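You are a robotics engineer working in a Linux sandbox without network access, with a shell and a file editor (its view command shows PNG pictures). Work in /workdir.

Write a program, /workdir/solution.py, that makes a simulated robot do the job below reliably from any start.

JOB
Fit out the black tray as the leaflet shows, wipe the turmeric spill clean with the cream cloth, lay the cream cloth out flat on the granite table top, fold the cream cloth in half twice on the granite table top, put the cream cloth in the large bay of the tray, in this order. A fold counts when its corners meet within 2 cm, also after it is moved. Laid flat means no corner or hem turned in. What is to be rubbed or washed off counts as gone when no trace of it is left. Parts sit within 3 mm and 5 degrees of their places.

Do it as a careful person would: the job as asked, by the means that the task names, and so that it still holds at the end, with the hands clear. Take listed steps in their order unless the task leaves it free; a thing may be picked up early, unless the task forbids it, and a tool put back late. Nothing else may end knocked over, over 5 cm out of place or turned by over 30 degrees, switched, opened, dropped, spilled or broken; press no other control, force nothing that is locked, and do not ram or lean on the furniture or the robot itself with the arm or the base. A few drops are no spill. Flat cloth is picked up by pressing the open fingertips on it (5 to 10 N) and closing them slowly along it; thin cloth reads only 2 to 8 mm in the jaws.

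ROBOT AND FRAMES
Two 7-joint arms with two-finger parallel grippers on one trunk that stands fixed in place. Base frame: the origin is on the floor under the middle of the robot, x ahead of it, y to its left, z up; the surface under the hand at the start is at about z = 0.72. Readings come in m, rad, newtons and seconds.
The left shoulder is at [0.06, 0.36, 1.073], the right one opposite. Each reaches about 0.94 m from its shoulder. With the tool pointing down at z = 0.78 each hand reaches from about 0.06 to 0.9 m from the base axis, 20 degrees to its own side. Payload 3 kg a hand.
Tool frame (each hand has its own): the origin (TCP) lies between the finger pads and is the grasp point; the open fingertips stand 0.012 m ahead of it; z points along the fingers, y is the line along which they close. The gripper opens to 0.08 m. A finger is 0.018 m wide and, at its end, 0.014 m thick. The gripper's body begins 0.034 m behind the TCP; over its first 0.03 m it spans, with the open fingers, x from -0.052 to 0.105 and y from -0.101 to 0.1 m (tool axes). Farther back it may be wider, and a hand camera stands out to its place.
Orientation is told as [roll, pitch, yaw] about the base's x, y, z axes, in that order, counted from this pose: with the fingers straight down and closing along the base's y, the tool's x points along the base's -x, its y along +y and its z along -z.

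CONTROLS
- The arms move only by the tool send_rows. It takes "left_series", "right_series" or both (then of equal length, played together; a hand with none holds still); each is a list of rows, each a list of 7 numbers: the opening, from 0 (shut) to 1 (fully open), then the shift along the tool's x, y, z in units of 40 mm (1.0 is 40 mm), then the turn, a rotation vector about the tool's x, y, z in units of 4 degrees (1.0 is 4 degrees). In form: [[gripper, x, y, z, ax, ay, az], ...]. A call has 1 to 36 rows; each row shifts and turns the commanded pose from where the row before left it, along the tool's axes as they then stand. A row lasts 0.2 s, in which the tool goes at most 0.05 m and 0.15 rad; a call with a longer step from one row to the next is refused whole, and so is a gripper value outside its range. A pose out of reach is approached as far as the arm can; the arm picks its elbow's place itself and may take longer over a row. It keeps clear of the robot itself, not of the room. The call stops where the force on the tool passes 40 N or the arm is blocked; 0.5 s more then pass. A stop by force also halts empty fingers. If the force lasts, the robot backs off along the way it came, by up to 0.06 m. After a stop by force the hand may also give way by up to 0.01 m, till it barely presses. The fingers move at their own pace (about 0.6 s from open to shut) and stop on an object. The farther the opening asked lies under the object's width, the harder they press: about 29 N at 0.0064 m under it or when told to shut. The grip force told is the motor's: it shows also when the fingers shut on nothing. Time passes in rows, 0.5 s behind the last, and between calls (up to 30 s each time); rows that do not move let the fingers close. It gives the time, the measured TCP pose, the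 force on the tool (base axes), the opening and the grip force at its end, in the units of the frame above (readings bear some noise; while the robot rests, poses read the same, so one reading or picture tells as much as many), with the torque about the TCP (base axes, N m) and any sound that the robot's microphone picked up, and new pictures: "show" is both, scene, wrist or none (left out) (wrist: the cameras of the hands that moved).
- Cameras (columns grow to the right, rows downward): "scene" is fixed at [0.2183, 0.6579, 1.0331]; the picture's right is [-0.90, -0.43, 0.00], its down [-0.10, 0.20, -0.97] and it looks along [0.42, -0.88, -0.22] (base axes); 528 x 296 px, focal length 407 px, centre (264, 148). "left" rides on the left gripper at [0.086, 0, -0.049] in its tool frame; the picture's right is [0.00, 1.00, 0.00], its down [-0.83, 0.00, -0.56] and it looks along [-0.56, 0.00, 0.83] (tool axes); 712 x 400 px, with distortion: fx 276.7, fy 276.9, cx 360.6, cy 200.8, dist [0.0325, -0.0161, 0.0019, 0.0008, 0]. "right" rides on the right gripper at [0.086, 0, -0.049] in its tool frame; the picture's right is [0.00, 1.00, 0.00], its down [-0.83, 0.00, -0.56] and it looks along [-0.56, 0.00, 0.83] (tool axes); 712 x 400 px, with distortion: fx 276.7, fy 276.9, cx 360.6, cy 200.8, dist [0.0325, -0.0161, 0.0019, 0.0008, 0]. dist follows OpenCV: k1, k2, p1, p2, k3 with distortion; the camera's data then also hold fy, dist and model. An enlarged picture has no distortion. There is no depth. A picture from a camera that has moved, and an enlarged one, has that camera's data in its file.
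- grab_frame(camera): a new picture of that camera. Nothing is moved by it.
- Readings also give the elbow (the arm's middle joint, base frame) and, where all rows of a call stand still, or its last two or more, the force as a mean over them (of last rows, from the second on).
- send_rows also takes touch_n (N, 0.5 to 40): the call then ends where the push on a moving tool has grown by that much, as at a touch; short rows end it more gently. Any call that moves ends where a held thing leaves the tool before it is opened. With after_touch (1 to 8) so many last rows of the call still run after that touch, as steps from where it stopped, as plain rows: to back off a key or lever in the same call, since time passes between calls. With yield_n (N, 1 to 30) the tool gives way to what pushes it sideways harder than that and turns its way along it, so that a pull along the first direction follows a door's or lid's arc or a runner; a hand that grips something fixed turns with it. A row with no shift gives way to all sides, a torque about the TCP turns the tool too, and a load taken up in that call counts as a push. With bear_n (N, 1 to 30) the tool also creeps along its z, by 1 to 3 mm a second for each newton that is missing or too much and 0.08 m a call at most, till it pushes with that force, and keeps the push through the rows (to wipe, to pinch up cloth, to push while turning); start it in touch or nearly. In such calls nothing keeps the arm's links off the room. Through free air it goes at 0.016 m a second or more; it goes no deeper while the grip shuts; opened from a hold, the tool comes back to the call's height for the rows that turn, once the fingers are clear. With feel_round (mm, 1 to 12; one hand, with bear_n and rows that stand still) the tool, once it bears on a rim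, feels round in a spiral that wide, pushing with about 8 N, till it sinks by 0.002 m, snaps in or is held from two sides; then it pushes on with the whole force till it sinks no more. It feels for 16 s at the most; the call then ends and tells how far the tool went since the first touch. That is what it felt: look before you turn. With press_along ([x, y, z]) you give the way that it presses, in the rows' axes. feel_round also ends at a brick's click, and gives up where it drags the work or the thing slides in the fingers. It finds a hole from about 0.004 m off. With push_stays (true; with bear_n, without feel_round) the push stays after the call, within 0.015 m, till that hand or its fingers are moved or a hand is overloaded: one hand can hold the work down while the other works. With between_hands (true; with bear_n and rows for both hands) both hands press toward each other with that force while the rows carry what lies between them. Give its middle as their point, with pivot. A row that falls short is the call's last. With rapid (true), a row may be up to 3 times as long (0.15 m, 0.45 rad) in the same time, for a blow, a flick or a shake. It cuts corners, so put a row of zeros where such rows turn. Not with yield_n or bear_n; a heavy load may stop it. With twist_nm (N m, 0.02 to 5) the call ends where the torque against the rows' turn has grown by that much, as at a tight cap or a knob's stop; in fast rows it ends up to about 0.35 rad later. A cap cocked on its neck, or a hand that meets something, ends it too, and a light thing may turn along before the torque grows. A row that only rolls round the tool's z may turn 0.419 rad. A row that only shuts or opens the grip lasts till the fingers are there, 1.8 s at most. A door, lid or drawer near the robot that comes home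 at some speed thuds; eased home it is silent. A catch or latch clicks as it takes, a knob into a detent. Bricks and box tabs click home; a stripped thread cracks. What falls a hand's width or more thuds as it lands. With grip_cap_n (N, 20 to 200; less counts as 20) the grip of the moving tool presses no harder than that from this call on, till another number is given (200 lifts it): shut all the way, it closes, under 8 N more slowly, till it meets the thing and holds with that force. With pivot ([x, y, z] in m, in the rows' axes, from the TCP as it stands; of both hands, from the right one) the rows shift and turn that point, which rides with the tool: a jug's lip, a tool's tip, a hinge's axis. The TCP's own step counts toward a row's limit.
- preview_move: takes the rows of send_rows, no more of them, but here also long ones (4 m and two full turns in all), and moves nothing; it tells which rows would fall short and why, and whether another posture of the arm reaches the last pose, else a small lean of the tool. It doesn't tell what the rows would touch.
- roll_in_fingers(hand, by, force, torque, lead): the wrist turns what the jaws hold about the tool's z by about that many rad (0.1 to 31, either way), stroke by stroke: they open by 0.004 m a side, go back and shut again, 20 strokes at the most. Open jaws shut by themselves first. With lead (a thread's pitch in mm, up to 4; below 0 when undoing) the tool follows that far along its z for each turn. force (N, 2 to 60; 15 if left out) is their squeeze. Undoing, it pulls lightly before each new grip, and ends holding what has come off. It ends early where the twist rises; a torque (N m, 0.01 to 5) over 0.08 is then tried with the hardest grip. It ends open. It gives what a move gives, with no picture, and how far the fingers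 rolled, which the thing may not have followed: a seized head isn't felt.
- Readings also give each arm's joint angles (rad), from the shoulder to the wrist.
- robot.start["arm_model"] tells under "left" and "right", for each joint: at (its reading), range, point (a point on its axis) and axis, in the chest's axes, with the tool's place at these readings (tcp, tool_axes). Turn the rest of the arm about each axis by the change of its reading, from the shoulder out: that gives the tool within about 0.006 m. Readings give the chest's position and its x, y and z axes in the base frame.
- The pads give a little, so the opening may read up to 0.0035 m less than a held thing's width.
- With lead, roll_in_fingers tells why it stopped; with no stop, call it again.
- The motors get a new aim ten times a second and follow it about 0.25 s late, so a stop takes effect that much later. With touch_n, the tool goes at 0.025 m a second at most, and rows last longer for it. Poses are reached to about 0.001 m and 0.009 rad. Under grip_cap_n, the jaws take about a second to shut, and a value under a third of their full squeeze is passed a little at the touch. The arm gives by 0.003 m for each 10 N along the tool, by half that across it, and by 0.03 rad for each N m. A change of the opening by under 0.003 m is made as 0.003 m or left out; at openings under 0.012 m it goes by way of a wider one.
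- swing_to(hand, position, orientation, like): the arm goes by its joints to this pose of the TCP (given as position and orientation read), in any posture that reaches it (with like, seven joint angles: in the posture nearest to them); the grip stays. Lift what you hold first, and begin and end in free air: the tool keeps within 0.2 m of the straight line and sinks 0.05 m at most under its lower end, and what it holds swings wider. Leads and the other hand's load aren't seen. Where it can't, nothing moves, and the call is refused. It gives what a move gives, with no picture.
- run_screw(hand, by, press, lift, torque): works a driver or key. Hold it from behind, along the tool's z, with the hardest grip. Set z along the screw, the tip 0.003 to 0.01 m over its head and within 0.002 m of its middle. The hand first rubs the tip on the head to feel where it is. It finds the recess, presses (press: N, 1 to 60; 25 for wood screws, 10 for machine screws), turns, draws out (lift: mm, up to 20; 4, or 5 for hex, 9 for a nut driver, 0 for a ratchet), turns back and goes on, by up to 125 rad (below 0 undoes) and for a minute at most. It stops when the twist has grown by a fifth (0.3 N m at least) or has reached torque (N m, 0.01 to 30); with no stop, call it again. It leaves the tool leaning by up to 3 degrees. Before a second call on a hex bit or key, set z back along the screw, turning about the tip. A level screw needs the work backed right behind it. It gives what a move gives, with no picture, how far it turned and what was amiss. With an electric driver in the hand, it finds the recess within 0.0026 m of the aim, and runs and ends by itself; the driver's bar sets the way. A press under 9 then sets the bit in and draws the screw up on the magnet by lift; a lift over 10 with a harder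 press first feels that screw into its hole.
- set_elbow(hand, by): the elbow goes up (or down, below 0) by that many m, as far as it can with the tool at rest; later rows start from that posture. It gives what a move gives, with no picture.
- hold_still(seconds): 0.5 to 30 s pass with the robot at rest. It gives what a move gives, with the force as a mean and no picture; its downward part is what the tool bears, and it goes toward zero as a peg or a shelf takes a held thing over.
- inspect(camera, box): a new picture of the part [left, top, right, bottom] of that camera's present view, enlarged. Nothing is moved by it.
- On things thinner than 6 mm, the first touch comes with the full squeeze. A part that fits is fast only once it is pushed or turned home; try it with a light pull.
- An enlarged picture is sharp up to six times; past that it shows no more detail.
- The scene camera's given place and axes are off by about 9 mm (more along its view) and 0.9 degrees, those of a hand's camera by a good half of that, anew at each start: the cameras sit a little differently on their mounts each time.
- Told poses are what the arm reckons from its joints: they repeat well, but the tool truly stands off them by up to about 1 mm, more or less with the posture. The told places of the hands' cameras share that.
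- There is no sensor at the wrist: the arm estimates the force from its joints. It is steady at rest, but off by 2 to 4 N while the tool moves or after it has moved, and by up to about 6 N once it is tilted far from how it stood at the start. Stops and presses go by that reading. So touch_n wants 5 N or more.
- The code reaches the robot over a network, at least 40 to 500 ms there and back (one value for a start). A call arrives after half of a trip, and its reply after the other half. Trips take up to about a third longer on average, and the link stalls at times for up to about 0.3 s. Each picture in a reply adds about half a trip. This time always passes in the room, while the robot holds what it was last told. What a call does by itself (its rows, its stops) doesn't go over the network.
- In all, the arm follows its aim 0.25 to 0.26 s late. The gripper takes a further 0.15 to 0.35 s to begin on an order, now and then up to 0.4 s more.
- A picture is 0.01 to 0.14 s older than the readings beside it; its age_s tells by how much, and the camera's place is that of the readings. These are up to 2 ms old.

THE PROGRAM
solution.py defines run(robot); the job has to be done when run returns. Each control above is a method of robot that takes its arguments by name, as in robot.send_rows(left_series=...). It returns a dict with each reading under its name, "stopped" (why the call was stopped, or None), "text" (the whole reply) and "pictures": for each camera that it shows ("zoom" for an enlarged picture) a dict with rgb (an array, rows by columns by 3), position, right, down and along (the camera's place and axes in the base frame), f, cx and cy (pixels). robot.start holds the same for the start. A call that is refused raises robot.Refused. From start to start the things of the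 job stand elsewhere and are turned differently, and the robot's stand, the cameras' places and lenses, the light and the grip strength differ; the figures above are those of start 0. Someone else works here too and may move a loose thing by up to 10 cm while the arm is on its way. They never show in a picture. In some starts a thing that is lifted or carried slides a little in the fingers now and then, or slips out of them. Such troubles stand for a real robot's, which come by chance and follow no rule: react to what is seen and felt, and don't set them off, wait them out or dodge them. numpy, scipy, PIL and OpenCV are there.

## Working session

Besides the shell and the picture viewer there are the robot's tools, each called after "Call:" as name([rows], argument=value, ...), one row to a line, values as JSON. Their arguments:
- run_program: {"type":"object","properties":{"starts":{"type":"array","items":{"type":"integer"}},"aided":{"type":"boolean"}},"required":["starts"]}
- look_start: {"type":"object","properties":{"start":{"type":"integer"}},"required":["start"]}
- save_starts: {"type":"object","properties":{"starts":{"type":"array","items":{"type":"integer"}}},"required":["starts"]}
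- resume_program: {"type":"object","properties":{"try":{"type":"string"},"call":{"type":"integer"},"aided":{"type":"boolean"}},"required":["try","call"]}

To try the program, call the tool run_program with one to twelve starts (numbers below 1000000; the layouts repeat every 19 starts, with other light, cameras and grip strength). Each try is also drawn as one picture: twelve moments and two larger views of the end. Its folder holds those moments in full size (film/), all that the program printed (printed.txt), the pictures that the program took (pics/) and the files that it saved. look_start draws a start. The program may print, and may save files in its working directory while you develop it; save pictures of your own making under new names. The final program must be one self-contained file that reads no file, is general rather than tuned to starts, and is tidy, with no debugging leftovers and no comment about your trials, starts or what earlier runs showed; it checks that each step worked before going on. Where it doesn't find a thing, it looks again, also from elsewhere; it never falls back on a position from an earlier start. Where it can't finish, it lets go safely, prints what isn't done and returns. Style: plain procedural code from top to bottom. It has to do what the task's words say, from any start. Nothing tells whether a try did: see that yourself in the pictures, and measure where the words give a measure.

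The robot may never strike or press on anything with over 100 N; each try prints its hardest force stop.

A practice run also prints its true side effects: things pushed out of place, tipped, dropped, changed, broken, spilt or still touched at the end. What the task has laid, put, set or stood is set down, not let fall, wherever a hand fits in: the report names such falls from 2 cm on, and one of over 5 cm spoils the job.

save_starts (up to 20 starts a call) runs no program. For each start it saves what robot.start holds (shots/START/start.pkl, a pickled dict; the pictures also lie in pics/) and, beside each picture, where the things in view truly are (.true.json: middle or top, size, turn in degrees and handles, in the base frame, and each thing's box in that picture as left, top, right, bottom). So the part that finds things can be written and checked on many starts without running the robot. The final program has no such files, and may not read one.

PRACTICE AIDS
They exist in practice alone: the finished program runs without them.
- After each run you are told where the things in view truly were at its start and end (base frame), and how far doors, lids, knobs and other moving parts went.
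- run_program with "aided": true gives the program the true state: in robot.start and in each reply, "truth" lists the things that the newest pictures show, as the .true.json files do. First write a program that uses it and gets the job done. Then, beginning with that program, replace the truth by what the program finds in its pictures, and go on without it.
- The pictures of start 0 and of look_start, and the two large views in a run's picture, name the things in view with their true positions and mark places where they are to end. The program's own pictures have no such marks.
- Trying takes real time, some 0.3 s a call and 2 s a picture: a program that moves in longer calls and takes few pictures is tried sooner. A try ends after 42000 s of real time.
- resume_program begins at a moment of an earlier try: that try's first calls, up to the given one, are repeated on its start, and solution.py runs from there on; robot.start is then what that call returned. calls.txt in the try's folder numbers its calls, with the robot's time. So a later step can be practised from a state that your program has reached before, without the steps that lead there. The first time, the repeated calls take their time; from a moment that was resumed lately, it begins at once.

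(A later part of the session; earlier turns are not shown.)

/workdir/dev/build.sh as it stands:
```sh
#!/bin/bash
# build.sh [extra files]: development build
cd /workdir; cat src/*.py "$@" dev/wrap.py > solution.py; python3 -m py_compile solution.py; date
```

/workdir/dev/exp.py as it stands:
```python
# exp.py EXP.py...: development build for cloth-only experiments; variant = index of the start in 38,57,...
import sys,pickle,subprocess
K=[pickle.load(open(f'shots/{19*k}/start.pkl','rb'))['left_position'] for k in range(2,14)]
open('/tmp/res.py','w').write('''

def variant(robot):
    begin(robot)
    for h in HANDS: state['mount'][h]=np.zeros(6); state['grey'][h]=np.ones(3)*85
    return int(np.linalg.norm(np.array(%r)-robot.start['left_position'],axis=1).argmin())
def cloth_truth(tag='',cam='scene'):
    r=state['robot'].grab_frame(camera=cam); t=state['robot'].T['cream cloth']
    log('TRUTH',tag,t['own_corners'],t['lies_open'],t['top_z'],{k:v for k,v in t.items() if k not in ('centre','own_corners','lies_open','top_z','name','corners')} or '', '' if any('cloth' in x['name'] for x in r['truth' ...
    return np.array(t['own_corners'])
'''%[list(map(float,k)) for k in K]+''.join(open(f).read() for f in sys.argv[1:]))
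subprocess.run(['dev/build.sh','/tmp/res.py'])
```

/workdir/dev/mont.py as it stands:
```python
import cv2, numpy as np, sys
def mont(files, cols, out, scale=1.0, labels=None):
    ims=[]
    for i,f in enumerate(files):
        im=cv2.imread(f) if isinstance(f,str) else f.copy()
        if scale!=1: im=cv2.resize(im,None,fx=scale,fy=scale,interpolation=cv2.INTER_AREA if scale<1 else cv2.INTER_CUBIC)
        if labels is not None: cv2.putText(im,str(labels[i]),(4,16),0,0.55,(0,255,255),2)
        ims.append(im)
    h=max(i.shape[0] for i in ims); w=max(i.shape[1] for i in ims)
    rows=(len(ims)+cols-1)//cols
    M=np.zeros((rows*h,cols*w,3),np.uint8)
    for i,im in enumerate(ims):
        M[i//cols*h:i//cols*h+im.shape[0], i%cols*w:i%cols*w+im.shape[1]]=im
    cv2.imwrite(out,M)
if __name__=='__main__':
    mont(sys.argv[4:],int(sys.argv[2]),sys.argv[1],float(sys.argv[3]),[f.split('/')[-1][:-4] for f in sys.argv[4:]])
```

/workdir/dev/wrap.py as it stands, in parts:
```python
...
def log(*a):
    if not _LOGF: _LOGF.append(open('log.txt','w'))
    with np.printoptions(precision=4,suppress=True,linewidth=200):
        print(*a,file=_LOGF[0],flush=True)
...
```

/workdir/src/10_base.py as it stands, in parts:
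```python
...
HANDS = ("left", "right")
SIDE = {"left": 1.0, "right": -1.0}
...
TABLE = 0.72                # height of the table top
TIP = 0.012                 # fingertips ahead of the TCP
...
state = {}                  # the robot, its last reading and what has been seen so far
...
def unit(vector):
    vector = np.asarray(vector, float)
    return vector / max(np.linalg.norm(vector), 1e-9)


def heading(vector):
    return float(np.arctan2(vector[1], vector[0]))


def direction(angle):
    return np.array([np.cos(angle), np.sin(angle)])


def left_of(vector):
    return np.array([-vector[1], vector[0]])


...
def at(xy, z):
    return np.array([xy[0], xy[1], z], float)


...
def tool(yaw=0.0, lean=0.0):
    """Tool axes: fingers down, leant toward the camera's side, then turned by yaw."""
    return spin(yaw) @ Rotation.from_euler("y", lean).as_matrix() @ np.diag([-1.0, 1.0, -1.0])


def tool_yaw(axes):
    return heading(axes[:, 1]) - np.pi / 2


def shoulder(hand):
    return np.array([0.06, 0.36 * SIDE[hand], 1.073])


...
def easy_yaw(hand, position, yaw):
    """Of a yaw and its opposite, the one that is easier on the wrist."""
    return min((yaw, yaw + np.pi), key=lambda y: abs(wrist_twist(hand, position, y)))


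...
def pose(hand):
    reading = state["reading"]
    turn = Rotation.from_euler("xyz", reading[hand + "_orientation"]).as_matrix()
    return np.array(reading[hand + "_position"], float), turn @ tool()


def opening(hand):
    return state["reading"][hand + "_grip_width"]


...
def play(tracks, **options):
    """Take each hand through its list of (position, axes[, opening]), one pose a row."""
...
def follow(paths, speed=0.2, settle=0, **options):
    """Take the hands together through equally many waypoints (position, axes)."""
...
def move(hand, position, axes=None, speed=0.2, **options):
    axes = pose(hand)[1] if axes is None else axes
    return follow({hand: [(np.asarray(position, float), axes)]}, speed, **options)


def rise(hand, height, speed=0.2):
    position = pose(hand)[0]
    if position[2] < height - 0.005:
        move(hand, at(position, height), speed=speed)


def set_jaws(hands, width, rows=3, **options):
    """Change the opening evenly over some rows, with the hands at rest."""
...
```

```bash
cd /workdir; cut -c1-330 runs/016_start133/log.txt; echo; cut -c1-330 runs/016_start57/log.txt | tail -42
```

```text
  #1 grab_frame scene
TRUTH  [[0.594, 0.227, 0.725], [0.382, 0.143, 0.724], [0.515, 0.233, 0.722], [0.785, 0.244, 0.721]] 0.57 0.749  
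  #2 3.0 send_  L [0.5249, 0.1896, 0.7901] [0.003, 0.003, -1.223] F[-0.2, 0.5, 1.8] w0.0045 
  #3 4.8 send_  L [0.5249, 0.1902, 0.7366] [0.004, 0.003, -1.22] F[1.0, 1.3, 1.8] w0.0045 
  #4 7.0 send_  L [0.4705, 0.34, 0.7371] [0.004, 0.002, -1.22] F[1.3, 1.3, -1.6] w0.0045 
  #5 8.3 send_  L [0.4709, 0.3411, 0.799] [0.003, 0.004, -1.218] F[0.4, 0.1, 0.7] w0.0045 
  #6 11.5 send_  L [0.5198, 0.2298, 1.0015] [-0.009, 0.3, -0.005] F[0.2, 3.0, -1.1] w0.0045 R [0.4002, -0.1999, 0.8998] [0.0, 0.003, 1.195] F[-0.1, 1.2, 1.2] w0.0801 
  #7 grab_frame left
TRUTH opened [[0.523, 0.388, 0.721], [0.376, 0.159, 0.724], [0.512, 0.243, 0.722], [0.782, 0.242, 0.721]] 0.67 0.745  
  #8 17.2 send_  L [0.5357, 0.3619, 0.7898] [-0.003, 0.003, -2.141] F[0.4, 0.9, 0.7] w0.0405 R [0.4049, 0.1587, 0.7925] [-0.004, -0.005, 1.005] F[0.4, 0.7, -0.4] w0.0399 
  #9 19.6 send_  L [0.5355, 0.3612, 0.7383] [-0.003, 0.003, -2.141] F[0.5, 0.0, 1.0] w0.0405 R [0.4052, 0.1597, 0.7362] [0.002, 0.005, 1.005] F[1.5, -0.8, 1.3] w0.0399 
  #10 21.6 send_ {'bear_n': 8} L [0.5357, 0.3616, 0.7339] [0.0, 0.005, -2.142] F[-1.4, 2.0, 8.4] w0.0402 R [0.4054, 0.1599, 0.7341] [-0.002, 0.002, 1.003] F[0.9, -1.3, 8.5] w0.0399 
  #11 24.4 send_ {'bear_n': 8} L [0.5362, 0.3616, 0.7343] [0.002, -0.003, -2.142] F[-0.9, 1.2, 0.9] w0.0114 R [0.4055, 0.1607, 0.7345] [-0.002, -0.002, 1.004] F[0.7, -0.3, 2.1] w0.0138 stopped in row 4 (right hand): the held thing left the tool; the commanded pose is now the measured one
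WIDTH 0.0114 0.0138
  #12 29.1 send_  L [0.3293, 0.2511, 1.0789] [0.004, -0.002, -1.569] F[0.7, 0.7, 1.1] w0.0 R [0.3309, 0.0078, 1.0798] [0.0, 0.0, 1.57] F[0.9, -0.7, 0.2] w0.0021 
  #13 grab_frame scene
TRUTH hang [[0.301, -0.018, 0.845], [0.319, 0.001, 1.048], [0.264, 0.026, 0.769], [0.442, 0.029, 0.722]] 0.21 1.079  
  #14 33.5 send_  L [0.6791, 0.2511, 0.7445] [-0.151, -0.002, -1.574] F[-0.2, 0.1, -0.4] w0.0 R [0.6799, 0.0095, 0.7453] [0.147, 0.003, 1.573] F[-1.7, 0.9, 3.4] w0.0021 
  #15 35.5 send_  L [0.6795, 0.251, 0.7447] [-0.151, -0.002, -1.574] F[0.0, 0.4, -0.8] w0.0399 R [0.6794, 0.0101, 0.7452] [0.148, -0.001, 1.574] F[-0.3, 1.0, 2.0] w0.0402 
  #16 37.6 send_  L [0.7349, 0.2513, 0.8096] [-0.003, 0.0, -1.572] F[-1.1, 0.8, 0.6] w0.0399 R [0.7352, 0.0087, 0.8099] [0.007, -0.004, 1.572] F[1.5, -0.3, 1.5] w0.0402 
  #17 41.4 send_  L [0.5198, 0.1588, 0.9997] [0.0, 0.297, 0.005] F[-0.7, 0.5, -1.0] w0.0399 R [0.3987, -0.1989, 0.8985] [-0.003, -0.002, 1.197] F[-0.3, -0.4, 0.8] w0.0402 
  #18 grab_frame left
TRUTH free [[0.47, 0.047, 0.722], [0.69, -0.008, 0.729], [0.415, 0.021, 0.728], [0.478, 0.033, 0.721]] 0.49 0.751  
  #19 46.5 send_  L [0.5135, 0.0248, 0.7893] [-0.003, 0.0, -2.262] F[0.5, 1.4, 1.0] w0.0699 
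  #20 48.4 send_  L [0.5123, 0.0231, 0.7387] [-0.005, 0.004, -2.264] F[0.9, 0.3, 1.8] w0.0699 
  #21 50.2 send_ {'bear_n': 8} L [0.5132, 0.0226, 0.7346] [0.0, 0.004, -2.264] F[-0.6, 0.5, 7.0] w0.0699 
  #22 53.4 send_ {'bear_n': 8} L [0.5394, 0.169, 0.7344] [0.002, 0.0, -0.592] F[-0.3, -1.9, 8.5] w0.0699 
  #23 54.6 send_  L [0.5389, 0.1709, 0.7969] [-0.003, 0.003, -0.59] F[0.4, 1.0, -0.5] w0.0699 
  #24 57.0 send_  L [0.52, 0.1794, 1.0006] [0.002, 0.297, 0.007] F[0.8, 2.5, -1.5] w0.0699 R [0.3991, -0.1999, 0.8996] [-0.003, 0.0, 1.197] F[-0.7, 1.3, -0.1] w0.0402 
  #25 grab_frame left
TRUTH turned [[0.519, 0.123, 0.722], [0.568, 0.344, 0.729], [0.548, 0.071, 0.729], [0.537, 0.128, 0.721]] 0.48 0.754  
wall 339.1470308303833

  #13 grab_frame scene
TRUTH hang [[0.331, 0.267, 1.065], [0.315, -0.007, 1.054], [0.323, -0.028, 0.755], [0.328, 0.248, 0.741]] 0.13 1.077  
  #14 34.8 send_  L [0.6789, 0.25, 0.7444] [-0.152, 0.004, -1.571] F[-1.3, 1.1, 0.6] w0.0018 R [0.6811, 0.0125, 0.7466] [0.145, -0.001, 1.578] F[0.6, 0.2, -1.2] w0.002 
  #15 36.5 send_  L [0.6795, 0.2505, 0.7442] [-0.154, 0.003, -1.571] F[-1.0, 1.7, 0.4] w0.0398 R [0.6812, 0.0122, 0.7462] [0.147, 0.0, 1.578] F[1.6, -0.4, -1.2] w0.04 
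  #16 38.5 send_  L [0.7342, 0.25, 0.8103] [0.005, -0.005, -1.573] F[0.7, 1.0, 0.3] w0.0398 R [0.7352, 0.0098, 0.8106] [0.002, -0.005, 1.571] F[0.0, 1.3, -1.0] w0.04 
  #17 42.2 send_  L [0.521, 0.1583, 0.9997] [0.004, 0.304, 0.007] F[-0.1, 0.0, 0.9] w0.0398 R [0.3986, -0.1985, 0.8982] [-0.003, 0.003, 1.199] F[0.9, 1.3, -1.5] w0.04 
  #18 grab_frame left
TRUTH free [[0.712, 0.263, 0.735], [0.733, -0.001, 0.721], [0.376, -0.03, 0.721], [0.365, 0.252, 0.721]] 0.99 0.736  
  #19 46.7 send_  L [0.5477, 0.1216, 0.7904] [0.004, 0.0, -2.084] F[0.6, 0.4, 1.2] w0.07 
  #20 48.3 send_  L [0.5462, 0.1205, 0.7383] [0.002, 0.002, -2.081] F[0.7, 0.0, 1.4] w0.07 
  #21 50.0 send_ {'bear_n': 8} L [0.5464, 0.1202, 0.7332] [0.0, 0.002, -2.081] F[-0.9, 2.4, 6.0] w0.07 
  #22 53.1 send_ {'bear_n': 8} L [0.5415, 0.1702, 0.733] [-0.002, -0.007, -0.41] F[1.0, -0.7, 9.8] w0.07 
  #23 54.1 send_  L [0.5392, 0.1705, 0.7964] [-0.003, -0.002, -0.41] F[1.3, -0.1, -1.7] w0.07 
  #24 56.2 send_  L [0.5204, 0.1797, 0.9996] [-0.002, 0.298, 0.002] F[-0.1, 0.0, 0.5] w0.07 R [0.4001, -0.1998, 0.8999] [-0.003, 0.002, 1.199] F[-1.1, 0.7, -0.4] w0.04 
  #25 grab_frame left
TRUTH turned [[0.396, 0.332, 0.733], [0.663, 0.353, 0.721], [0.694, 0.0, 0.721], [0.414, -0.015, 0.721]] 1.0 0.733  
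  #26 60.5 send_  L [0.5315, 0.3254, 0.79] [0.002, 0.006, -1.501] F[-0.1, 1.7, 2.3] w0.06 R [0.5525, 0.0103, 0.7907] [0.004, -0.005, 1.641] F[0.2, -0.4, -1.0] w0.06 
  #27 62.7 send_  L [0.5294, 0.3243, 0.7391] [-0.005, -0.005, -1.501] F[-0.2, 2.8, -0.7] w0.06 R [0.5529, 0.0104, 0.7379] [-0.005, 0.001, 1.641] F[-0.3, 1.3, -2.2] w0.06 
  #28 64.6 send_ {'bear_n': 8} L [0.5301, 0.3236, 0.7336] [-0.003, -0.005, -1.501] F[-0.4, 2.0, 7.4] w0.06 R [0.5538, 0.0116, 0.7339] [-0.002, 0.002, 1.641] F[-1.1, -0.9, 8.7] w0.0602 
  #29 73.1 send_ {'bear_n': 8} L [0.53, 0.3237, 0.7335] [0.0, -0.006, -1.501] F[0.5, 0.8, 7.8] w0.0028 R [0.5539, 0.0116, 0.7339] [-0.007, -0.002, 1.642] F[0.1, 0.8, 7.9] w0.0028 
WIDTH 0.0028 0.0028
  #30 grab_frame left
TRUTH pinched [[0.416, 0.338, 0.731], [0.641, 0.355, 0.721], [0.674, -0.004, 0.721], [0.44, -0.017, 0.721]] 0.87 0.746  
  #31 76.3 send_  L [0.4202, 0.3233, 0.8586] [-0.005, 0.005, -1.564] F[-0.4, 0.8, 0.1] w0.0028 R [0.4195, 0.0106, 0.8569] [0.002, 0.003, 1.567] F[0.2, 1.3, 0.1] w0.0028 
  #32 grab_frame scene
TRUTH hung1 [[0.391, 0.343, 0.729], [0.427, 0.342, 0.728], [0.424, -0.011, 0.722], [0.424, -0.006, 0.721]] 0.15 0.863  
  #33 79.5 send_  L [0.6604, 0.3228, 0.7451] [-0.15, 0.0, -1.572] F[-0.6, 0.2, 2.2] w0.0028 R [0.6593, 0.0112, 0.745] [0.152, 0.002, 1.574] F[1.2, -0.3, 0.3] w0.0028 
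  #34 grab_frame left
TRUTH laid1 [[0.539, 0.348, 0.729], [0.549, 0.347, 0.721], [0.574, -0.007, 0.721], [0.537, -0.004, 0.725]] 0.49 0.749  
  #35 81.4 send_  L [0.66, 0.3231, 0.7447] [-0.148, 0.0, -1.572] F[-0.6, 0.1, 0.7] w0.0398 R [0.6597, 0.0108, 0.7447] [0.15, 0.002, 1.574] F[1.4, -0.2, -0.9] w0.0398 
  #36 82.8 send_  L [0.67, 0.3242, 0.8203] [-0.001, -0.007, -1.572] F[0.7, 1.0, -0.2] w0.0398 R [0.6702, 0.0121, 0.8195] [0.002, 0.0, 1.567] F[1.0, 1.6, -1.9] w0.0398 
  #37 86.5 send_  L [0.5194, 0.1799, 1.0] [0.007, 0.304, -0.002] F[-0.5, 0.0, 0.3] w0.0398 R [0.4008, -0.2006, 0.9002] [-0.002, 0.002, 1.201] F[-0.8, 0.2, -1.7] w0.0398 
  #38 grab_frame left
TRUTH fold1 [[0.538, 0.348, 0.73], [0.548, 0.347, 0.721], [0.573, -0.007, 0.721], [0.536, -0.002, 0.721]] 0.51 0.743  
  #39 89.1 send_  L [0.45, 0.4507, 0.9488] [-0.004, -0.005, -0.002] F[-0.5, 0.8, 0.2] w0.0398 
  #40 92.0 send_  R [0.4836, 0.1673, 0.7916] [0.004, -0.002, -0.002] F[0.5, 0.9, -1.1] w0.0598 
  #41 93.4 send_  R [0.4843, 0.1672, 0.7379] [0.002, -0.002, 0.0] F[0.8, 1.0, -0.3] w0.0598 
  #42 95.3 send_ {'bear_n': 9} R [0.4846, 0.1669, 0.7325] [-0.001, 0.0, 0.0] F[-1.9, -1.7, 8.3] w0.0602 
  #43 98.8 send_ {'bear_n': 9} R [0.4848, 0.1672, 0.7325] [-0.001, 0.0, 0.0] F[-2.0, -3.1, 9.5] w0.0 
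WIDTH 0.0
  #44 99.8 send_  R [0.4847, 0.166, 0.7956] [-0.001, 0.0, 0.0] F[0.6, 1.3, -1.0] w0.0 
wall 525.5318992137909
```

```bash
cd /workdir; cat > dev/xl2.py <<'EOF'
def tilted(A,d,a):
    return Rotation.from_rotvec(a*at(left_of(d),0)).as_matrix()@A
def pinch(G,w=0.05,F=8,hover=0.79):
    for h in G: state['grip'][h]=w; rise(h,hover)
    follow({h:[(at(p,hover),A)] for h,(p,A) in G.items()})
    follow({h:[(at(p,0.738),A)] for h,(p,A) in G.items()},speed=0.08,settle=1)
    play({h:[(at(p,pose(h)[0][2]),A)]*6 for h,(p,A) in G.items()},bear_n=F)
    for _ in range(3):
        if set_jaws(list(G),0.0,rows=int(np.ceil(max(opening(h) for h in G)/0.006))+1,bear_n=F): break
    log('WIDTH',*[opening(h) for h in G])
    return min(opening(h) for h in G)
def two(pl,pr,w=0.045,F=8):
    y=heading(pl-pr)-np.pi/2
    return pinch({'left':(pl,tool(y-np.pi/2)),'right':(pr,tool(y+np.pi/2))},w,F)>0.001
def bar(H,P,speed=0.2,settle=0):
    "waypoints (xy,z,way,span,lean)"
    return follow({h:[(at(np.array(p)+SIDE[h]*s/2*direction(a+np.pi/2),z),tilted(tool(a-SIDE[h]*np.pi/2),direction(a),l)) for p,z,a,s,l in P] for h in H},speed,settle)
def barnow(H):
    if len(H)==1: return pose(H[0])[0][:2],tool_yaw(pose(H[0])[1])+SIDE[H[0]]*np.pi/2,0
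    l,r=pose('left')[0],pose('right')[0]; m=(l+r)/2
    return m[:2],heading(l-r)-np.pi/2,np.linalg.norm(l-r)+0.002
def corners2(l,r,a=0.028,b=0.016):
    e=unit(l-r); n=-left_of(e)
    return l-b*e+a*n,r+b*e+a*n
def down(h,p,A,z,w=0.0):
    state['grip'][h]=w; rise(h,0.79); move(h,at(p,0.79),A); move(h,at(p,z),speed=0.08,settle=1)
def sweep(h,p,d,L,z=0.737):
    down(h,p,tool(easy_yaw(h,p,heading(d))),z,0.004); move(h,at(p+L*d,z),speed=0.12); rise(h,0.8)
def topshot(Y,tag,X=0.52):
    follow({'left':[(np.array([X,Y+0.03,1.0]),tool(-0.0,0.3))],'right':[(np.array([0.42,-0.22,0.9]),tool(1.2))]},settle=1)
    return cloth_truth(tag,'left')[:,:2]
def slide(h,p,q,turn,w=0.06,F=8):
    y0=heading(p-shoulder(h)[:2])-SIDE[h]*np.pi/4-turn/2
    down(h,p,tool(y0),0.738,w); play({h:[pose(h)]*5},bear_n=F)
    move(h,at(q,pose(h)[0][2]),tool(y0+turn),speed=0.12,bear_n=F); rise(h,0.8)
def stretch(Y=0.13,lean=0.3,zend=0.75,wopen=0.04):
    H=HANDS; p,a,s=barnow(H)
    if not bar(H,[(p+0.05*direction(a),0.88,a,s,0),((0.46,Y),1.08,0,s,0),((0.33,Y),1.08,0,s,0)],settle=4): raise RuntimeError('lost')
    bar(H,[((0.37,Y),1.045,0,s,0),((0.45,Y),0.99,0,s,0),((0.65,Y),zend+0.03,0,s,lean),((0.685,Y),zend,0,s,lean)])
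    set_jaws(H,wopen,rows=1); bar(H,[((0.71,Y),0.82,0,s,lean/2)],0.12)
    return topshot(Y,'free')
def drape(H,end,way,l,tag,lean=0.15,zend=0.745,floor=TABLE,run_in=0.08,wopen=0.06):
    p,a,s=barnow(H); d=direction(way); end=np.array(end); z=floor+TIP+l
    p0=end-(l+0.03+run_in)*d
    bar(H,[(p,z+0.015,a,s,0)],0.12)
    bar(H,[(p0,z+0.015,way,s,0)],0.15,settle=3); cloth_truth('hung'+tag)
    bar(H,[(p0+run_in*d,z-0.015,way,s,0),(end-0.025*d,zend+0.015,way,s,lean),(end,zend,way,s,lean)],0.12); cloth_truth('laid'+tag,H[-1])
    set_jaws(H,wopen,rows=1); bar(H,[(end+0.005*d,zend+0.075,way,s,0)],0.1)
EOF
cat > dev/x10.py <<'EOF'
def run(robot):
    v=variant(robot); h='left'; R=('right',); A=v%2==0
    c=cloth_truth()[:,:2]
    m=(c[1]+c[3])/2; n=left_of(c[3]-m); d=unit(m+n-c[0])
    sweep(h,np.array([0.525,0.19]),d,0.16)
    c=topshot(0.2,'opened')
    if not two(*corners2(c[0],c[1],0.022),w=0.035): return
    c=stretch(zend=[0.75,0.75,0.765][v//2%3],wopen=[0.04,0.08,0.08][v//2%3])
    if robot.T['cream cloth']['lies_open']<0.85: return
    w=[0.045,0.06][v//6]
    if A: l,r,L=(c[0]+c[3])/2,(c[1]+c[2])/2,0.175
    else:
        slide(h,c.mean(0),np.array([0.54,0.17]),np.pi/2+0.1,0.07); c=topshot(0.15,'turned')
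        l,r,L=(c[0]+c[1])/2,(c[2]+c[3])/2,0.14
    e=unit(l-r); o=0.004*left_of(e)
    if not two(l-0.018*e+o,r+0.018*e+o,w): return
    drape(HANDS,(0.66,0.15),0,L-w/2+0.012,'1')
    c=topshot(0.15,'fold1'); follow({'left':[(np.array([0.45,0.45,0.95]),tool(0))]})
    m=c.mean(0)+[L/2-0.005,0.003]; e=unit(c[0]+c[3]-c[1]-c[2] if A else c[0]+c[1]-c[2]-c[3])
    if pinch({'right':(m,tool(heading(e)-np.pi/2))},0.06,9)<0.001: return
    L2=0.315-L
    drape(R,(0.53,-0.07),-np.pi/2,L2-0.03+0.015,'2',zend=0.75)
    move('right',(0.5,0.0,0.92),tool(0,0.3),settle=1); c=cloth_truth('fold2','right')[:,:2]
    if pinch({'right':(np.array([0.53,-0.07]),tool(0))},0.07,6,0.8)<0.001: return
    cloth_truth('pinched3','right')
    if A: drape(R,(0.6025,-0.485-0.06),-np.pi/2,L2-0.03+0.015,'3',zend=0.755,floor=0.738,lean=0,run_in=0.06,wopen=0.045)
    else: drape(R,(0.6025+0.07,-0.485),0,L2-0.03+0.015,'3',zend=0.757,floor=0.738,lean=0,run_in=0.06,wopen=0.045)
    move('right',(0.58,-0.485,0.92),tool(0,0.3),settle=1); cloth_truth('stowed','right')
EOF
python dev/exp.py dev/xl2.py dev/x10.py; cat dev/gaps.py dev/g.sh dev/last.py; grep -o '"name": "black tray"[^}]*' shots/0/pics/*scene*.true.json | head -2; cat shots/0/pics/*right*.true.json | tr -d ' \n' | head -c 1200
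```

```text
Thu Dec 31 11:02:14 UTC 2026
# gaps.py RUN [pattern]: corner gaps in mm at each logged truth
import sys,glob,re,json,numpy as np
pat=sys.argv[2] if len(sys.argv)>2 else '.'
for d in sorted(glob.glob(f'runs/{sys.argv[1]}_*'),key=lambda d:int(d.split('start')[1])):
    out=[]
    for l in open(d+'/log.txt'):
        m=re.match(r'TRUTH (\w*) (\[\[.*?\]\]) (\S+)',l)
        if l.startswith('WIDTH'): out.append('w'+'/'.join('%.1f'%(1000*float(x)) for x in l.split()[1:]))
        if 'stopped in' in l: out.append('STOP:'+l.split('hand): ')[-1][:45])
        if 'out of reach' in l: out.append('REACH')
        if m and re.search(pat,m[1]):
            c=np.array(json.loads(m[2]))*1000; D=np.linalg.norm(c[:,None]-c,axis=2)
            out.append(m[1]+(' %.0f'%D.max() if D.max()<150 else ' %.0f,%.0f'%(D[0,1],D[2,3]) if D[0,1]+D[2,3]<200 else ' '+m[3]))
    print(d.split('start')[1],' | '.join(out))
#!/bin/bash
# g.sh RUN PATTERN [width]
for d in $(ls -d runs/$1_* | sort -t t -k3 -n); do echo "== ${d#*start}"; grep -E "$2" $d/log.txt | sed "s/send_//; s/{'box.*}//" | cut -c1-${3:-150}; done
# last.py RUN cam idx[,idx..] cols W [x0 y0 x1 y1]: the same picture(s) of every start of a run
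import sys,glob,cv2,os; sys.path.insert(0,'dev')
from mont import mont
a=sys.argv
ims=[];L=[]
for d in sorted(glob.glob(f'runs/{a[1]}_*'),key=lambda d:int(d.split('start')[1])):
    fs=sorted(glob.glob(f'{d}/pics/*_{a[2]}*.png'),key=lambda f:int(os.path.basename(f).split('_')[0]))
    for i in a[3].split(','):
        if not -len(fs)<=int(i)<len(fs): continue
        im=cv2.imread(fs[int(i)])
        if a[2][0]!='s': im=im[::-1,::-1]
        if len(a)>6: x0,y0,x1,y1=map(int,a[6:10]); im=im[y0:y1,x0:x1]
        W=int(a[5]); ims.append(cv2.resize(im,(W,W*im.shape[0]//im.shape[1]),interpolation=cv2.INTER_AREA)); L.append(d.split('start')[1]+':'+i)
mont(ims,int(a[4]),'view/a.png',1,L)
"name": "black tray", "centre": [0.645, -0.485, 0.733], "size": [0.21, 0.32, 0.026], "yaw": -90.0, "tilt": 0, "foot_top_z": [0.72, 0.746], "box": [241, 145, 360, 177]
{"time_s":0.0,"things":[{"name":"yellowrack","centre":[0.742,-0.272,0.734],"size":[0.11,0.052,0.028],"yaw":-100.0,"tilt":0,"foot_top_z":[0.72,0.748],"box":[330,244,398,283]},{"name":"whitesoaptub","centre":[0.706,-0.069,0.742],"size":[0.052,0.052,0.044],"yaw":-57.0,"tilt":0,"foot_top_z":[0.72,0.764],"box":[464,234,506,275]},{"name":"greenscourer","centre":[0.601,-0.287,0.73],"size":[0.095,0.05,0.02],"yaw":88.0,"tilt":0,"foot_top_z":[0.72,0.74],"box":[322,180,387,214]},{"name":"creamcloth","centre":[0.582,0.195,0.725],"corners":[[0.781,0.213,0.731],[0.618,0.308,0.726],[0.382,0.143,0.724],[0.516,0.065,0.729]],"top_z":0.749,"own_corners":[[0.594,0.227,0.725],[0.382,0.143,0.724],[0.515,0.233,0.722],[0.785,0.244,0.721]],"lies_open":0.57,"box":[612,37,735,281]},{"name":"turmericspill","centre":[0.59,-0.15,0.72],"size":[0.18,0.15,0.001],"yaw":-90.0,"tilt":0,"foot_top_z":[0.72,0.721],"box":[409,167,506,225]},{"name":"granitetabletop","top":[0.65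,-0.15,0.72],"size":[1.34,0.85],"yaw":-90.0},{"name":"largebayofthetray","top":[0.603,-0.485,0.724],"size":[0.202,0.229],"yaw":-90.0},{"name":"blacktray","centre":[0.645,-0.485,0.733],"size":[0.21,0.32,0.026],"yaw":-90.0,"tilt":0,"foot_top_z":[0.72,
```

Call:
run_program(starts=[38,57,76,95,114,133,152,171,190,209,228,247], aided=true)

```text
start 38: the program ran to its end; ended at 145 s after 59 calls; force stops 0; side effects: none; picture: runs/017_start38/film.png
truly, at the start (base frame, m): yellow rack middle [0.742, -0.272, 0.734], turned -100.0 degrees; white soap tub middle [0.706, -0.069, 0.742], turned -57.0 degrees; green scourer middle [0.601, -0.287, 0.73], turned 88.0 degrees; cream cloth middle [0.582, 0.195, 0.725], its own corners [[0.594, 0.227, 0.725], [0.382, 0.143, 0.724], [0.515, 0.233, 0.722], [0.785, 0.244, 0.721]], 57% lying open; turmeric spill middle [0.59, -0.15, 0.72], turned -90.0 degrees; granite table top top [0.65, -0.15, 0.72], turned -90.0 degrees; large bay of the tray top [0.603, -0.485, 0.724], turned -90.0 degrees; black tray middle [0.645, -0.485, 0.733], turned -90.0 degrees
truly, at the end (base frame, m): yellow rack middle [0.742, -0.272, 0.734], turned -100.0 degrees; white soap tub middle [0.706, -0.069, 0.742], turned -57.0 degrees; green scourer middle [0.601, -0.287, 0.73], turned 88.0 degrees; cream cloth middle [0.622, -0.463, 0.738], its own corners [[0.599, -0.31, 0.741], [0.601, -0.364, 0.728], [0.573, -0.399, 0.725], [0.542, -0.431, 0.725]], 36% lying open; turmeric spill middle [0.59, -0.15, 0.72], turned -90.0 degrees; granite table top top [0.65, -0.15, 0.72], turned -90.0 degrees; large bay of the tray top [0.602, -0.485, 0.724], turned -90.0 degrees; black tray middle [0.645, -0.485, 0.733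], turned -90.0 degrees

start 57: the program ran to its end; ended at 153 s after 65 calls; force stops 0; side effects: none; picture: runs/017_start57/film.png
truly, at the start (base frame, m): yellow rack middle [0.742, -0.272, 0.734], turned -100.0 degrees; white soap tub middle [0.706, -0.069, 0.742], turned -57.0 degrees; green scourer middle [0.601, -0.287, 0.73], turned 88.0 degrees; cream cloth middle [0.582, 0.195, 0.725], its own corners [[0.594, 0.227, 0.725], [0.382, 0.143, 0.724], [0.515, 0.233, 0.722], [0.785, 0.244, 0.721]], 57% lying open; turmeric spill middle [0.59, -0.15, 0.72], turned -90.0 degrees; granite table top top [0.65, -0.15, 0.72], turned -90.0 degrees; large bay of the tray top [0.602, -0.485, 0.724], turned -90.0 degrees; black tray middle [0.645, -0.485, 0.733], turned -90.0 degrees
truly, at the end (base frame, m): yellow rack middle [0.742, -0.272, 0.734], turned -100.0 degrees; white soap tub middle [0.706, -0.069, 0.742], turned -57.0 degrees; green scourer middle [0.601, -0.287, 0.73], turned 88.0 degrees; cream cloth middle [0.614, -0.494, 0.73], its own corners [[0.538, -0.505, 0.73], [0.518, -0.556, 0.725], [0.52, -0.537, 0.726], [0.524, -0.541, 0.725]], 28% lying open; turmeric spill middle [0.59, -0.15, 0.72], turned -90.0 degrees; granite table top top [0.65, -0.15, 0.72], turned -90.0 degrees; large bay of the tray top [0.602, -0.485, 0.724], turned -90.0 degrees; black tray middle [0.645, -0.485, 0.733], turned -90.0 degrees

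start 76: the program ran to its end; ended at 136 s after 58 calls; force stops 0; side effects: none; picture: runs/017_start76/film.png
truly, at the start (base frame, m): yellow rack middle [0.742, -0.272, 0.734], turned -100.0 degrees; white soap tub middle [0.706, -0.069, 0.742], turned -57.0 degrees; green scourer middle [0.601, -0.287, 0.73], turned 88.0 degrees; cream cloth middle [0.582, 0.195, 0.725], its own corners [[0.594, 0.227, 0.725], [0.382, 0.143, 0.724], [0.515, 0.233, 0.722], [0.785, 0.244, 0.721]], 57% lying open; turmeric spill middle [0.59, -0.15, 0.72], turned -90.0 degrees; granite table top top [0.65, -0.15, 0.72], turned -90.0 degrees; large bay of the tray top [0.603, -0.485, 0.724], turned -90.0 degrees; black tray middle [0.645, -0.485, 0.733], turned -90.0 degrees
truly, at the end (base frame, m): yellow rack middle [0.742, -0.272, 0.734], turned -100.0 degrees; white soap tub middle [0.706, -0.069, 0.742], turned -57.0 degrees; green scourer middle [0.601, -0.287, 0.73], turned 88.0 degrees; cream cloth middle [0.597, -0.514, 0.733], its own corners [[0.516, -0.441, 0.73], [0.527, -0.443, 0.729], [0.504, -0.442, 0.725], [0.54, -0.457, 0.733]], 27% lying open; turmeric spill middle [0.59, -0.15, 0.72], turned -90.0 degrees; granite table top top [0.65, -0.15, 0.72], turned -90.0 degrees; large bay of the tray top [0.603, -0.485, 0.724], turned -90.0 degrees; black tray middle [0.645, -0.485, 0.733], turned -90.0 degrees

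start 95: the program ran to its end; ended at 133 s after 66 calls; force stops 0; side effects: none; picture: runs/017_start95/film.png
truly, at the start (base frame, m): yellow rack middle [0.742, -0.272, 0.734], turned -100.0 degrees; white soap tub middle [0.706, -0.069, 0.742], turned -57.0 degrees; green scourer middle [0.601, -0.287, 0.73], turned 88.0 degrees; cream cloth middle [0.582, 0.195, 0.725], its own corners [[0.594, 0.227, 0.725], [0.382, 0.143, 0.724], [0.515, 0.233, 0.722], [0.785, 0.244, 0.721]], 57% lying open; turmeric spill middle [0.59, -0.15, 0.72], turned -90.0 degrees; granite table top top [0.65, -0.15, 0.72], turned -90.0 degrees; large bay of the tray top [0.602, -0.485, 0.724], turned -90.0 degrees; black tray middle [0.645, -0.485, 0.733], turned -90.0 degrees
truly, at the end (base frame, m): yellow rack middle [0.742, -0.272, 0.734], turned -100.0 degrees; white soap tub middle [0.706, -0.069, 0.742], turned -57.0 degrees; green scourer middle [0.601, -0.287, 0.73], turned 88.0 degrees; cream cloth middle [0.621, -0.484, 0.733], its own corners [[0.535, -0.56, 0.732], [0.514, -0.531, 0.726], [0.52, -0.519, 0.725], [0.548, -0.514, 0.725]], 28% lying open; turmeric spill middle [0.59, -0.15, 0.72], turned -90.0 degrees; granite table top top [0.65, -0.15, 0.72], turned -90.0 degrees; large bay of the tray top [0.602, -0.485, 0.724], turned -90.0 degrees; black tray middle [0.645, -0.485, 0.733], turned -90.0 degrees

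start 114: the program ran to its end; ended at 148 s after 60 calls; force stops 0; side effects: none; picture: runs/017_start114/film.png
truly, at the start (base frame, m): yellow rack middle [0.742, -0.272, 0.734], turned -100.0 degrees; white soap tub middle [0.706, -0.069, 0.742], turned -57.0 degrees; green scourer middle [0.601, -0.287, 0.73], turned 88.0 degrees; cream cloth middle [0.582, 0.195, 0.725], its own corners [[0.594, 0.227, 0.725], [0.382, 0.143, 0.724], [0.515, 0.233, 0.722], [0.785, 0.244, 0.721]], 57% lying open; turmeric spill middle [0.59, -0.15, 0.72], turned -90.0 degrees; granite table top top [0.65, -0.15, 0.72], turned -90.0 degrees; large bay of the tray top [0.603, -0.485, 0.724], turned -90.0 degrees; black tray middle [0.645, -0.485, 0.733], turned -90.0 degrees; leaflet middle [0.934, -0.135, 0.853], turned -96.0 degrees
truly, at the end (base frame, m): yellow rack middle [0.742, -0.272, 0.734], turned -100.0 degrees; white soap tub middle [0.706, -0.069, 0.742], turned -57.0 degrees; green scourer middle [0.601, -0.287, 0.73], turned 88.0 degrees; cream cloth middle [0.566, -0.512, 0.739], its own corners [[0.614, -0.566, 0.729], [0.512, -0.557, 0.734], [0.571, -0.55, 0.731], [0.506, -0.375, 0.757]], 28% lying open; turmeric spill middle [0.59, -0.15, 0.72], turned -90.0 degrees; granite table top top [0.65, -0.15, 0.72], turned -90.0 degrees; large bay of the tray top [0.603, -0.485, 0.724], turned -90.0 degrees; black tray middle [0.645, -0.485, 0.733], turned -90.0 degrees

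start 133: the program ran to its end; ended at 156 s after 66 calls; force stops 0; side effects: none; picture: runs/017_start133/film.png
truly, at the start (base frame, m): yellow rack middle [0.742, -0.272, 0.734], turned -100.0 degrees; white soap tub middle [0.706, -0.069, 0.742], turned -57.0 degrees; green scourer middle [0.601, -0.287, 0.73], turned 88.0 degrees; cream cloth middle [0.582, 0.195, 0.725], its own corners [[0.594, 0.227, 0.725], [0.382, 0.143, 0.724], [0.515, 0.233, 0.722], [0.785, 0.244, 0.721]], 57% lying open; turmeric spill middle [0.59, -0.15, 0.72], turned -90.0 degrees; granite table top top [0.65, -0.15, 0.72], turned -90.0 degrees; large bay of the tray top [0.602, -0.485, 0.724], turned -90.0 degrees; black tray middle [0.645, -0.485, 0.733], turned -90.0 degrees; leaflet middle [0.934, -0.135, 0.853], turned -96.0 degrees
truly, at the end (base frame, m): yellow rack middle [0.742, -0.272, 0.734], turned -100.0 degrees; white soap tub middle [0.706, -0.069, 0.742], turned -57.0 degrees; green scourer middle [0.601, -0.287, 0.73], turned 88.0 degrees; cream cloth middle [0.622, -0.502, 0.734], its own corners [[0.558, -0.582, 0.734], [0.521, -0.572, 0.725], [0.525, -0.551, 0.725], [0.568, -0.488, 0.725]], 27% lying open; turmeric spill middle [0.59, -0.15, 0.72], turned -90.0 degrees; granite table top top [0.65, -0.15, 0.72], turned -90.0 degrees; large bay of the tray top [0.602, -0.485, 0.724], turned -90.0 degrees; black tray middle [0.645, -0.485, 0.733], turned -90.0 degrees

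start 152: the program crashed; ended at 26 s after 12 calls; force stops 0; side effects: wd cloth is still touched; picture: runs/017_start152/film.png
truly, at the start (base frame, m): yellow rack middle [0.742, -0.272, 0.734], turned -100.0 degrees; white soap tub middle [0.706, -0.069, 0.742], turned -57.0 degrees; green scourer middle [0.601, -0.287, 0.73], turned 88.0 degrees; cream cloth middle [0.582, 0.195, 0.725], its own corners [[0.594, 0.227, 0.725], [0.382, 0.143, 0.724], [0.515, 0.233, 0.722], [0.785, 0.244, 0.721]], 57% lying open; turmeric spill middle [0.59, -0.15, 0.72], turned -90.0 degrees; granite table top top [0.65, -0.15, 0.72], turned -90.0 degrees; large bay of the tray top [0.603, -0.485, 0.724], turned -90.0 degrees; black tray middle [0.645, -0.485, 0.733], turned -90.0 degrees
truly, at the end (base frame, m): yellow rack middle [0.742, -0.272, 0.734], turned -100.0 degrees; white soap tub middle [0.706, -0.069, 0.742], turned -57.0 degrees; green scourer middle [0.601, -0.287, 0.73], turned 88.0 degrees; cream cloth middle [0.577, 0.215, 0.73], its own corners [[0.567, 0.361, 0.801], [0.373, 0.194, 0.721], [0.515, 0.252, 0.727], [0.783, 0.239, 0.721]], 62% lying open; turmeric spill middle [0.59, -0.15, 0.72], turned -90.0 degrees; granite table top top [0.65, -0.15, 0.72], turned -90.0 degrees
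Traceback (most recent call last):
  File "solution.py", line 1072, in run
    try: _run(spy)
         ~~~~^^^^^
  File "solution.py", line 1021, in run
    c=stretch(zend=[0.75,0.75,0.765][v//2%3],wopen=[0.04,0.08,0.08][v//2%3])
  File "solution.py", line 1003, in stretch
    if not bar(H,[(p+0.05*direction(a),0.88,a,s,0),((0.46,Y),1.08,0,s,0),((0.33,Y),1.08,0,s,0)],settle=4): raise RuntimeError('lost')
                                                                                                           ^^^^^^^^^^^^^^^^^^^^^^^^^^
RuntimeError: lost

start 171: the program ran to its end; ended at 134 s after 65 calls; force stops 0; side effects: none; picture: runs/017_start171/film.png
truly, at the start (base frame, m): yellow rack middle [0.742, -0.272, 0.734], turned -100.0 degrees; white soap tub middle [0.706, -0.069, 0.742], turned -57.0 degrees; green scourer middle [0.601, -0.287, 0.73], turned 88.0 degrees; cream cloth middle [0.582, 0.195, 0.725], its own corners [[0.594, 0.227, 0.725], [0.382, 0.143, 0.724], [0.515, 0.233, 0.722], [0.785, 0.244, 0.721]], 57% lying open; turmeric spill middle [0.59, -0.15, 0.72], turned -90.0 degrees; granite table top top [0.65, -0.15, 0.72], turned -90.0 degrees; large bay of the tray top [0.602, -0.485, 0.724], turned -90.0 degrees; black tray middle [0.645, -0.485, 0.733], turned -90.0 degrees
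truly, at the end (base frame, m): yellow rack middle [0.742, -0.272, 0.734], turned -100.0 degrees; white soap tub middle [0.706, -0.069, 0.742], turned -57.0 degrees; green scourer middle [0.601, -0.287, 0.73], turned 88.0 degrees; cream cloth middle [0.613, -0.487, 0.73], its own corners [[0.548, -0.575, 0.731], [0.507, -0.505, 0.725], [0.512, -0.542, 0.736], [0.518, -0.518, 0.725]], 30% lying open; turmeric spill middle [0.59, -0.15, 0.72], turned -90.0 degrees; granite table top top [0.65, -0.15, 0.72], turned -90.0 degrees; large bay of the tray top [0.602, -0.485, 0.724], turned -90.0 degrees; black tray middle [0.645, -0.485, 0.733], turned -90.0 degrees

start 190: the program ran to its end; ended at 119 s after 59 calls; force stops 0; side effects: none; picture: runs/017_start190/film.png
truly, at the start (base frame, m): yellow rack middle [0.742, -0.272, 0.734], turned -100.0 degrees; white soap tub middle [0.706, -0.069, 0.742], turned -57.0 degrees; green scourer middle [0.601, -0.287, 0.73], turned 88.0 degrees; cream cloth middle [0.582, 0.195, 0.725], its own corners [[0.594, 0.227, 0.725], [0.382, 0.143, 0.724], [0.515, 0.233, 0.722], [0.785, 0.244, 0.721]], 57% lying open; turmeric spill middle [0.59, -0.15, 0.72], turned -90.0 degrees; granite table top top [0.65, -0.15, 0.72], turned -90.0 degrees; large bay of the tray top [0.603, -0.485, 0.724], turned -90.0 degrees; black tray middle [0.645, -0.485, 0.733], turned -90.0 degrees
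truly, at the end (base frame, m): yellow rack middle [0.742, -0.272, 0.734], turned -100.0 degrees; white soap tub middle [0.706, -0.069, 0.742], turned -57.0 degrees; green scourer middle [0.601, -0.287, 0.73], turned 88.0 degrees; cream cloth middle [0.608, -0.51, 0.73], its own corners [[0.509, -0.445, 0.725], [0.526, -0.416, 0.725], [0.544, -0.436, 0.725], [0.543, -0.464, 0.734]], 32% lying open; turmeric spill middle [0.59, -0.15, 0.72], turned -90.0 degrees; granite table top top [0.65, -0.15, 0.72], turned -90.0 degrees; large bay of the tray top [0.602, -0.485, 0.724], turned -90.0 degrees; black tray middle [0.645, -0.485, 0.733], turned -90.0 degrees

start 209: the program ran to its end; ended at 135 s after 66 calls; force stops 0; side effects: none; picture: runs/017_start209/film.png
truly, at the start (base frame, m): yellow rack middle [0.742, -0.272, 0.734], turned -100.0 degrees; white soap tub middle [0.706, -0.069, 0.742], turned -57.0 degrees; green scourer middle [0.601, -0.287, 0.73], turned 88.0 degrees; cream cloth middle [0.582, 0.195, 0.725], its own corners [[0.594, 0.227, 0.725], [0.382, 0.143, 0.724], [0.515, 0.233, 0.722], [0.785, 0.244, 0.721]], 57% lying open; turmeric spill middle [0.59, -0.15, 0.72], turned -90.0 degrees; granite table top top [0.65, -0.15, 0.72], turned -90.0 degrees; large bay of the tray top [0.603, -0.485, 0.724], turned -90.0 degrees; black tray middle [0.645, -0.485, 0.733], turned -90.0 degrees
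truly, at the end (base frame, m): yellow rack middle [0.742, -0.272, 0.734], turned -100.0 degrees; white soap tub middle [0.706, -0.069, 0.742], turned -57.0 degrees; green scourer middle [0.601, -0.287, 0.73], turned 88.0 degrees; cream cloth middle [0.619, -0.496, 0.735], its own corners [[0.513, -0.608, 0.761], [0.489, -0.508, 0.748], [0.605, -0.54, 0.725], [0.612, -0.509, 0.725]], 34% lying open; turmeric spill middle [0.59, -0.15, 0.72], turned -90.0 degrees; granite table top top [0.65, -0.15, 0.72], turned -90.0 degrees; large bay of the tray top [0.603, -0.485, 0.724], turned -90.0 degrees; black tray middle [0.645, -0.485, 0.733], turned -90.0 degrees

start 228: the program ran to its end; ended at 129 s after 58 calls; force stops 0; side effects: none; picture: runs/017_start228/film.png
truly, at the start (base frame, m): yellow rack middle [0.742, -0.272, 0.734], turned -100.0 degrees; white soap tub middle [0.706, -0.069, 0.742], turned -57.0 degrees; green scourer middle [0.601, -0.287, 0.73], turned 88.0 degrees; cream cloth middle [0.582, 0.195, 0.725], its own corners [[0.594, 0.227, 0.725], [0.382, 0.143, 0.724], [0.515, 0.233, 0.722], [0.785, 0.244, 0.721]], 57% lying open; turmeric spill middle [0.59, -0.15, 0.72], turned -90.0 degrees; granite table top top [0.65, -0.15, 0.72], turned -90.0 degrees; large bay of the tray top [0.603, -0.485, 0.724], turned -90.0 degrees; black tray middle [0.645, -0.485, 0.733], turned -90.0 degrees
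truly, at the end (base frame, m): yellow rack middle [0.742, -0.272, 0.734], turned -100.0 degrees; white soap tub middle [0.706, -0.069, 0.742], turned -57.0 degrees; green scourer middle [0.601, -0.287, 0.73], turned 88.0 degrees; cream cloth middle [0.615, -0.466, 0.74], its own corners [[0.619, -0.31, 0.748], [0.677, -0.333, 0.721], [0.583, -0.44, 0.725], [0.536, -0.449, 0.734]], 33% lying open; turmeric spill middle [0.59, -0.15, 0.72], turned -90.0 degrees; granite table top top [0.65, -0.15, 0.72], turned -90.0 degrees; large bay of the tray top [0.602, -0.485, 0.724], turned -90.0 degrees; black tray middle [0.645, -0.485, 0.733], turned -90.0 degrees

start 247: the program crashed; ended at 27 s after 12 calls; force stops 0; side effects: wd cloth is still touched; picture: runs/017_start247/film.png
truly, at the start (base frame, m): yellow rack middle [0.742, -0.272, 0.734], turned -100.0 degrees; white soap tub middle [0.706, -0.069, 0.742], turned -57.0 degrees; green scourer middle [0.601, -0.287, 0.73], turned 88.0 degrees; cream cloth middle [0.582, 0.195, 0.725], its own corners [[0.594, 0.227, 0.725], [0.382, 0.143, 0.724], [0.515, 0.233, 0.722], [0.785, 0.244, 0.721]], 57% lying open; turmeric spill middle [0.59, -0.15, 0.72], turned -90.0 degrees; granite table top top [0.65, -0.15, 0.72], turned -90.0 degrees; large bay of the tray top [0.603, -0.485, 0.724], turned -90.0 degrees; black tray middle [0.645, -0.485, 0.733], turned -90.0 degrees
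truly, at the end (base frame, m): yellow rack middle [0.742, -0.272, 0.734], turned -100.0 degrees; white soap tub middle [0.706, -0.069, 0.742], turned -57.0 degrees; green scourer middle [0.601, -0.287, 0.73], turned 88.0 degrees; cream cloth middle [0.576, 0.246, 0.745], its own corners [[0.578, 0.343, 0.865], [0.39, 0.283, 0.721], [0.519, 0.288, 0.754], [0.781, 0.241, 0.721]], 52% lying open; turmeric spill middle [0.59, -0.15, 0.72], turned -90.0 degrees; granite table top top [0.65, -0.15, 0.72], turned -90.0 degrees
Traceback (most recent call last):
  File "solution.py", line 1072, in run
    try: _run(spy)
         ~~~~^^^^^
  File "solution.py", line 1021, in run
    c=stretch(zend=[0.75,0.75,0.765][v//2%3],wopen=[0.04,0.08,0.08][v//2%3])
  File "solution.py", line 1003, in stretch
    if not bar(H,[(p+0.05*direction(a),0.88,a,s,0),((0.46,Y),1.08,0,s,0),((0.33,Y),1.08,0,s,0)],settle=4): raise RuntimeError('lost')
                                                                                                           ^^^^^^^^^^^^^^^^^^^^^^^^^^
RuntimeError: lost
```

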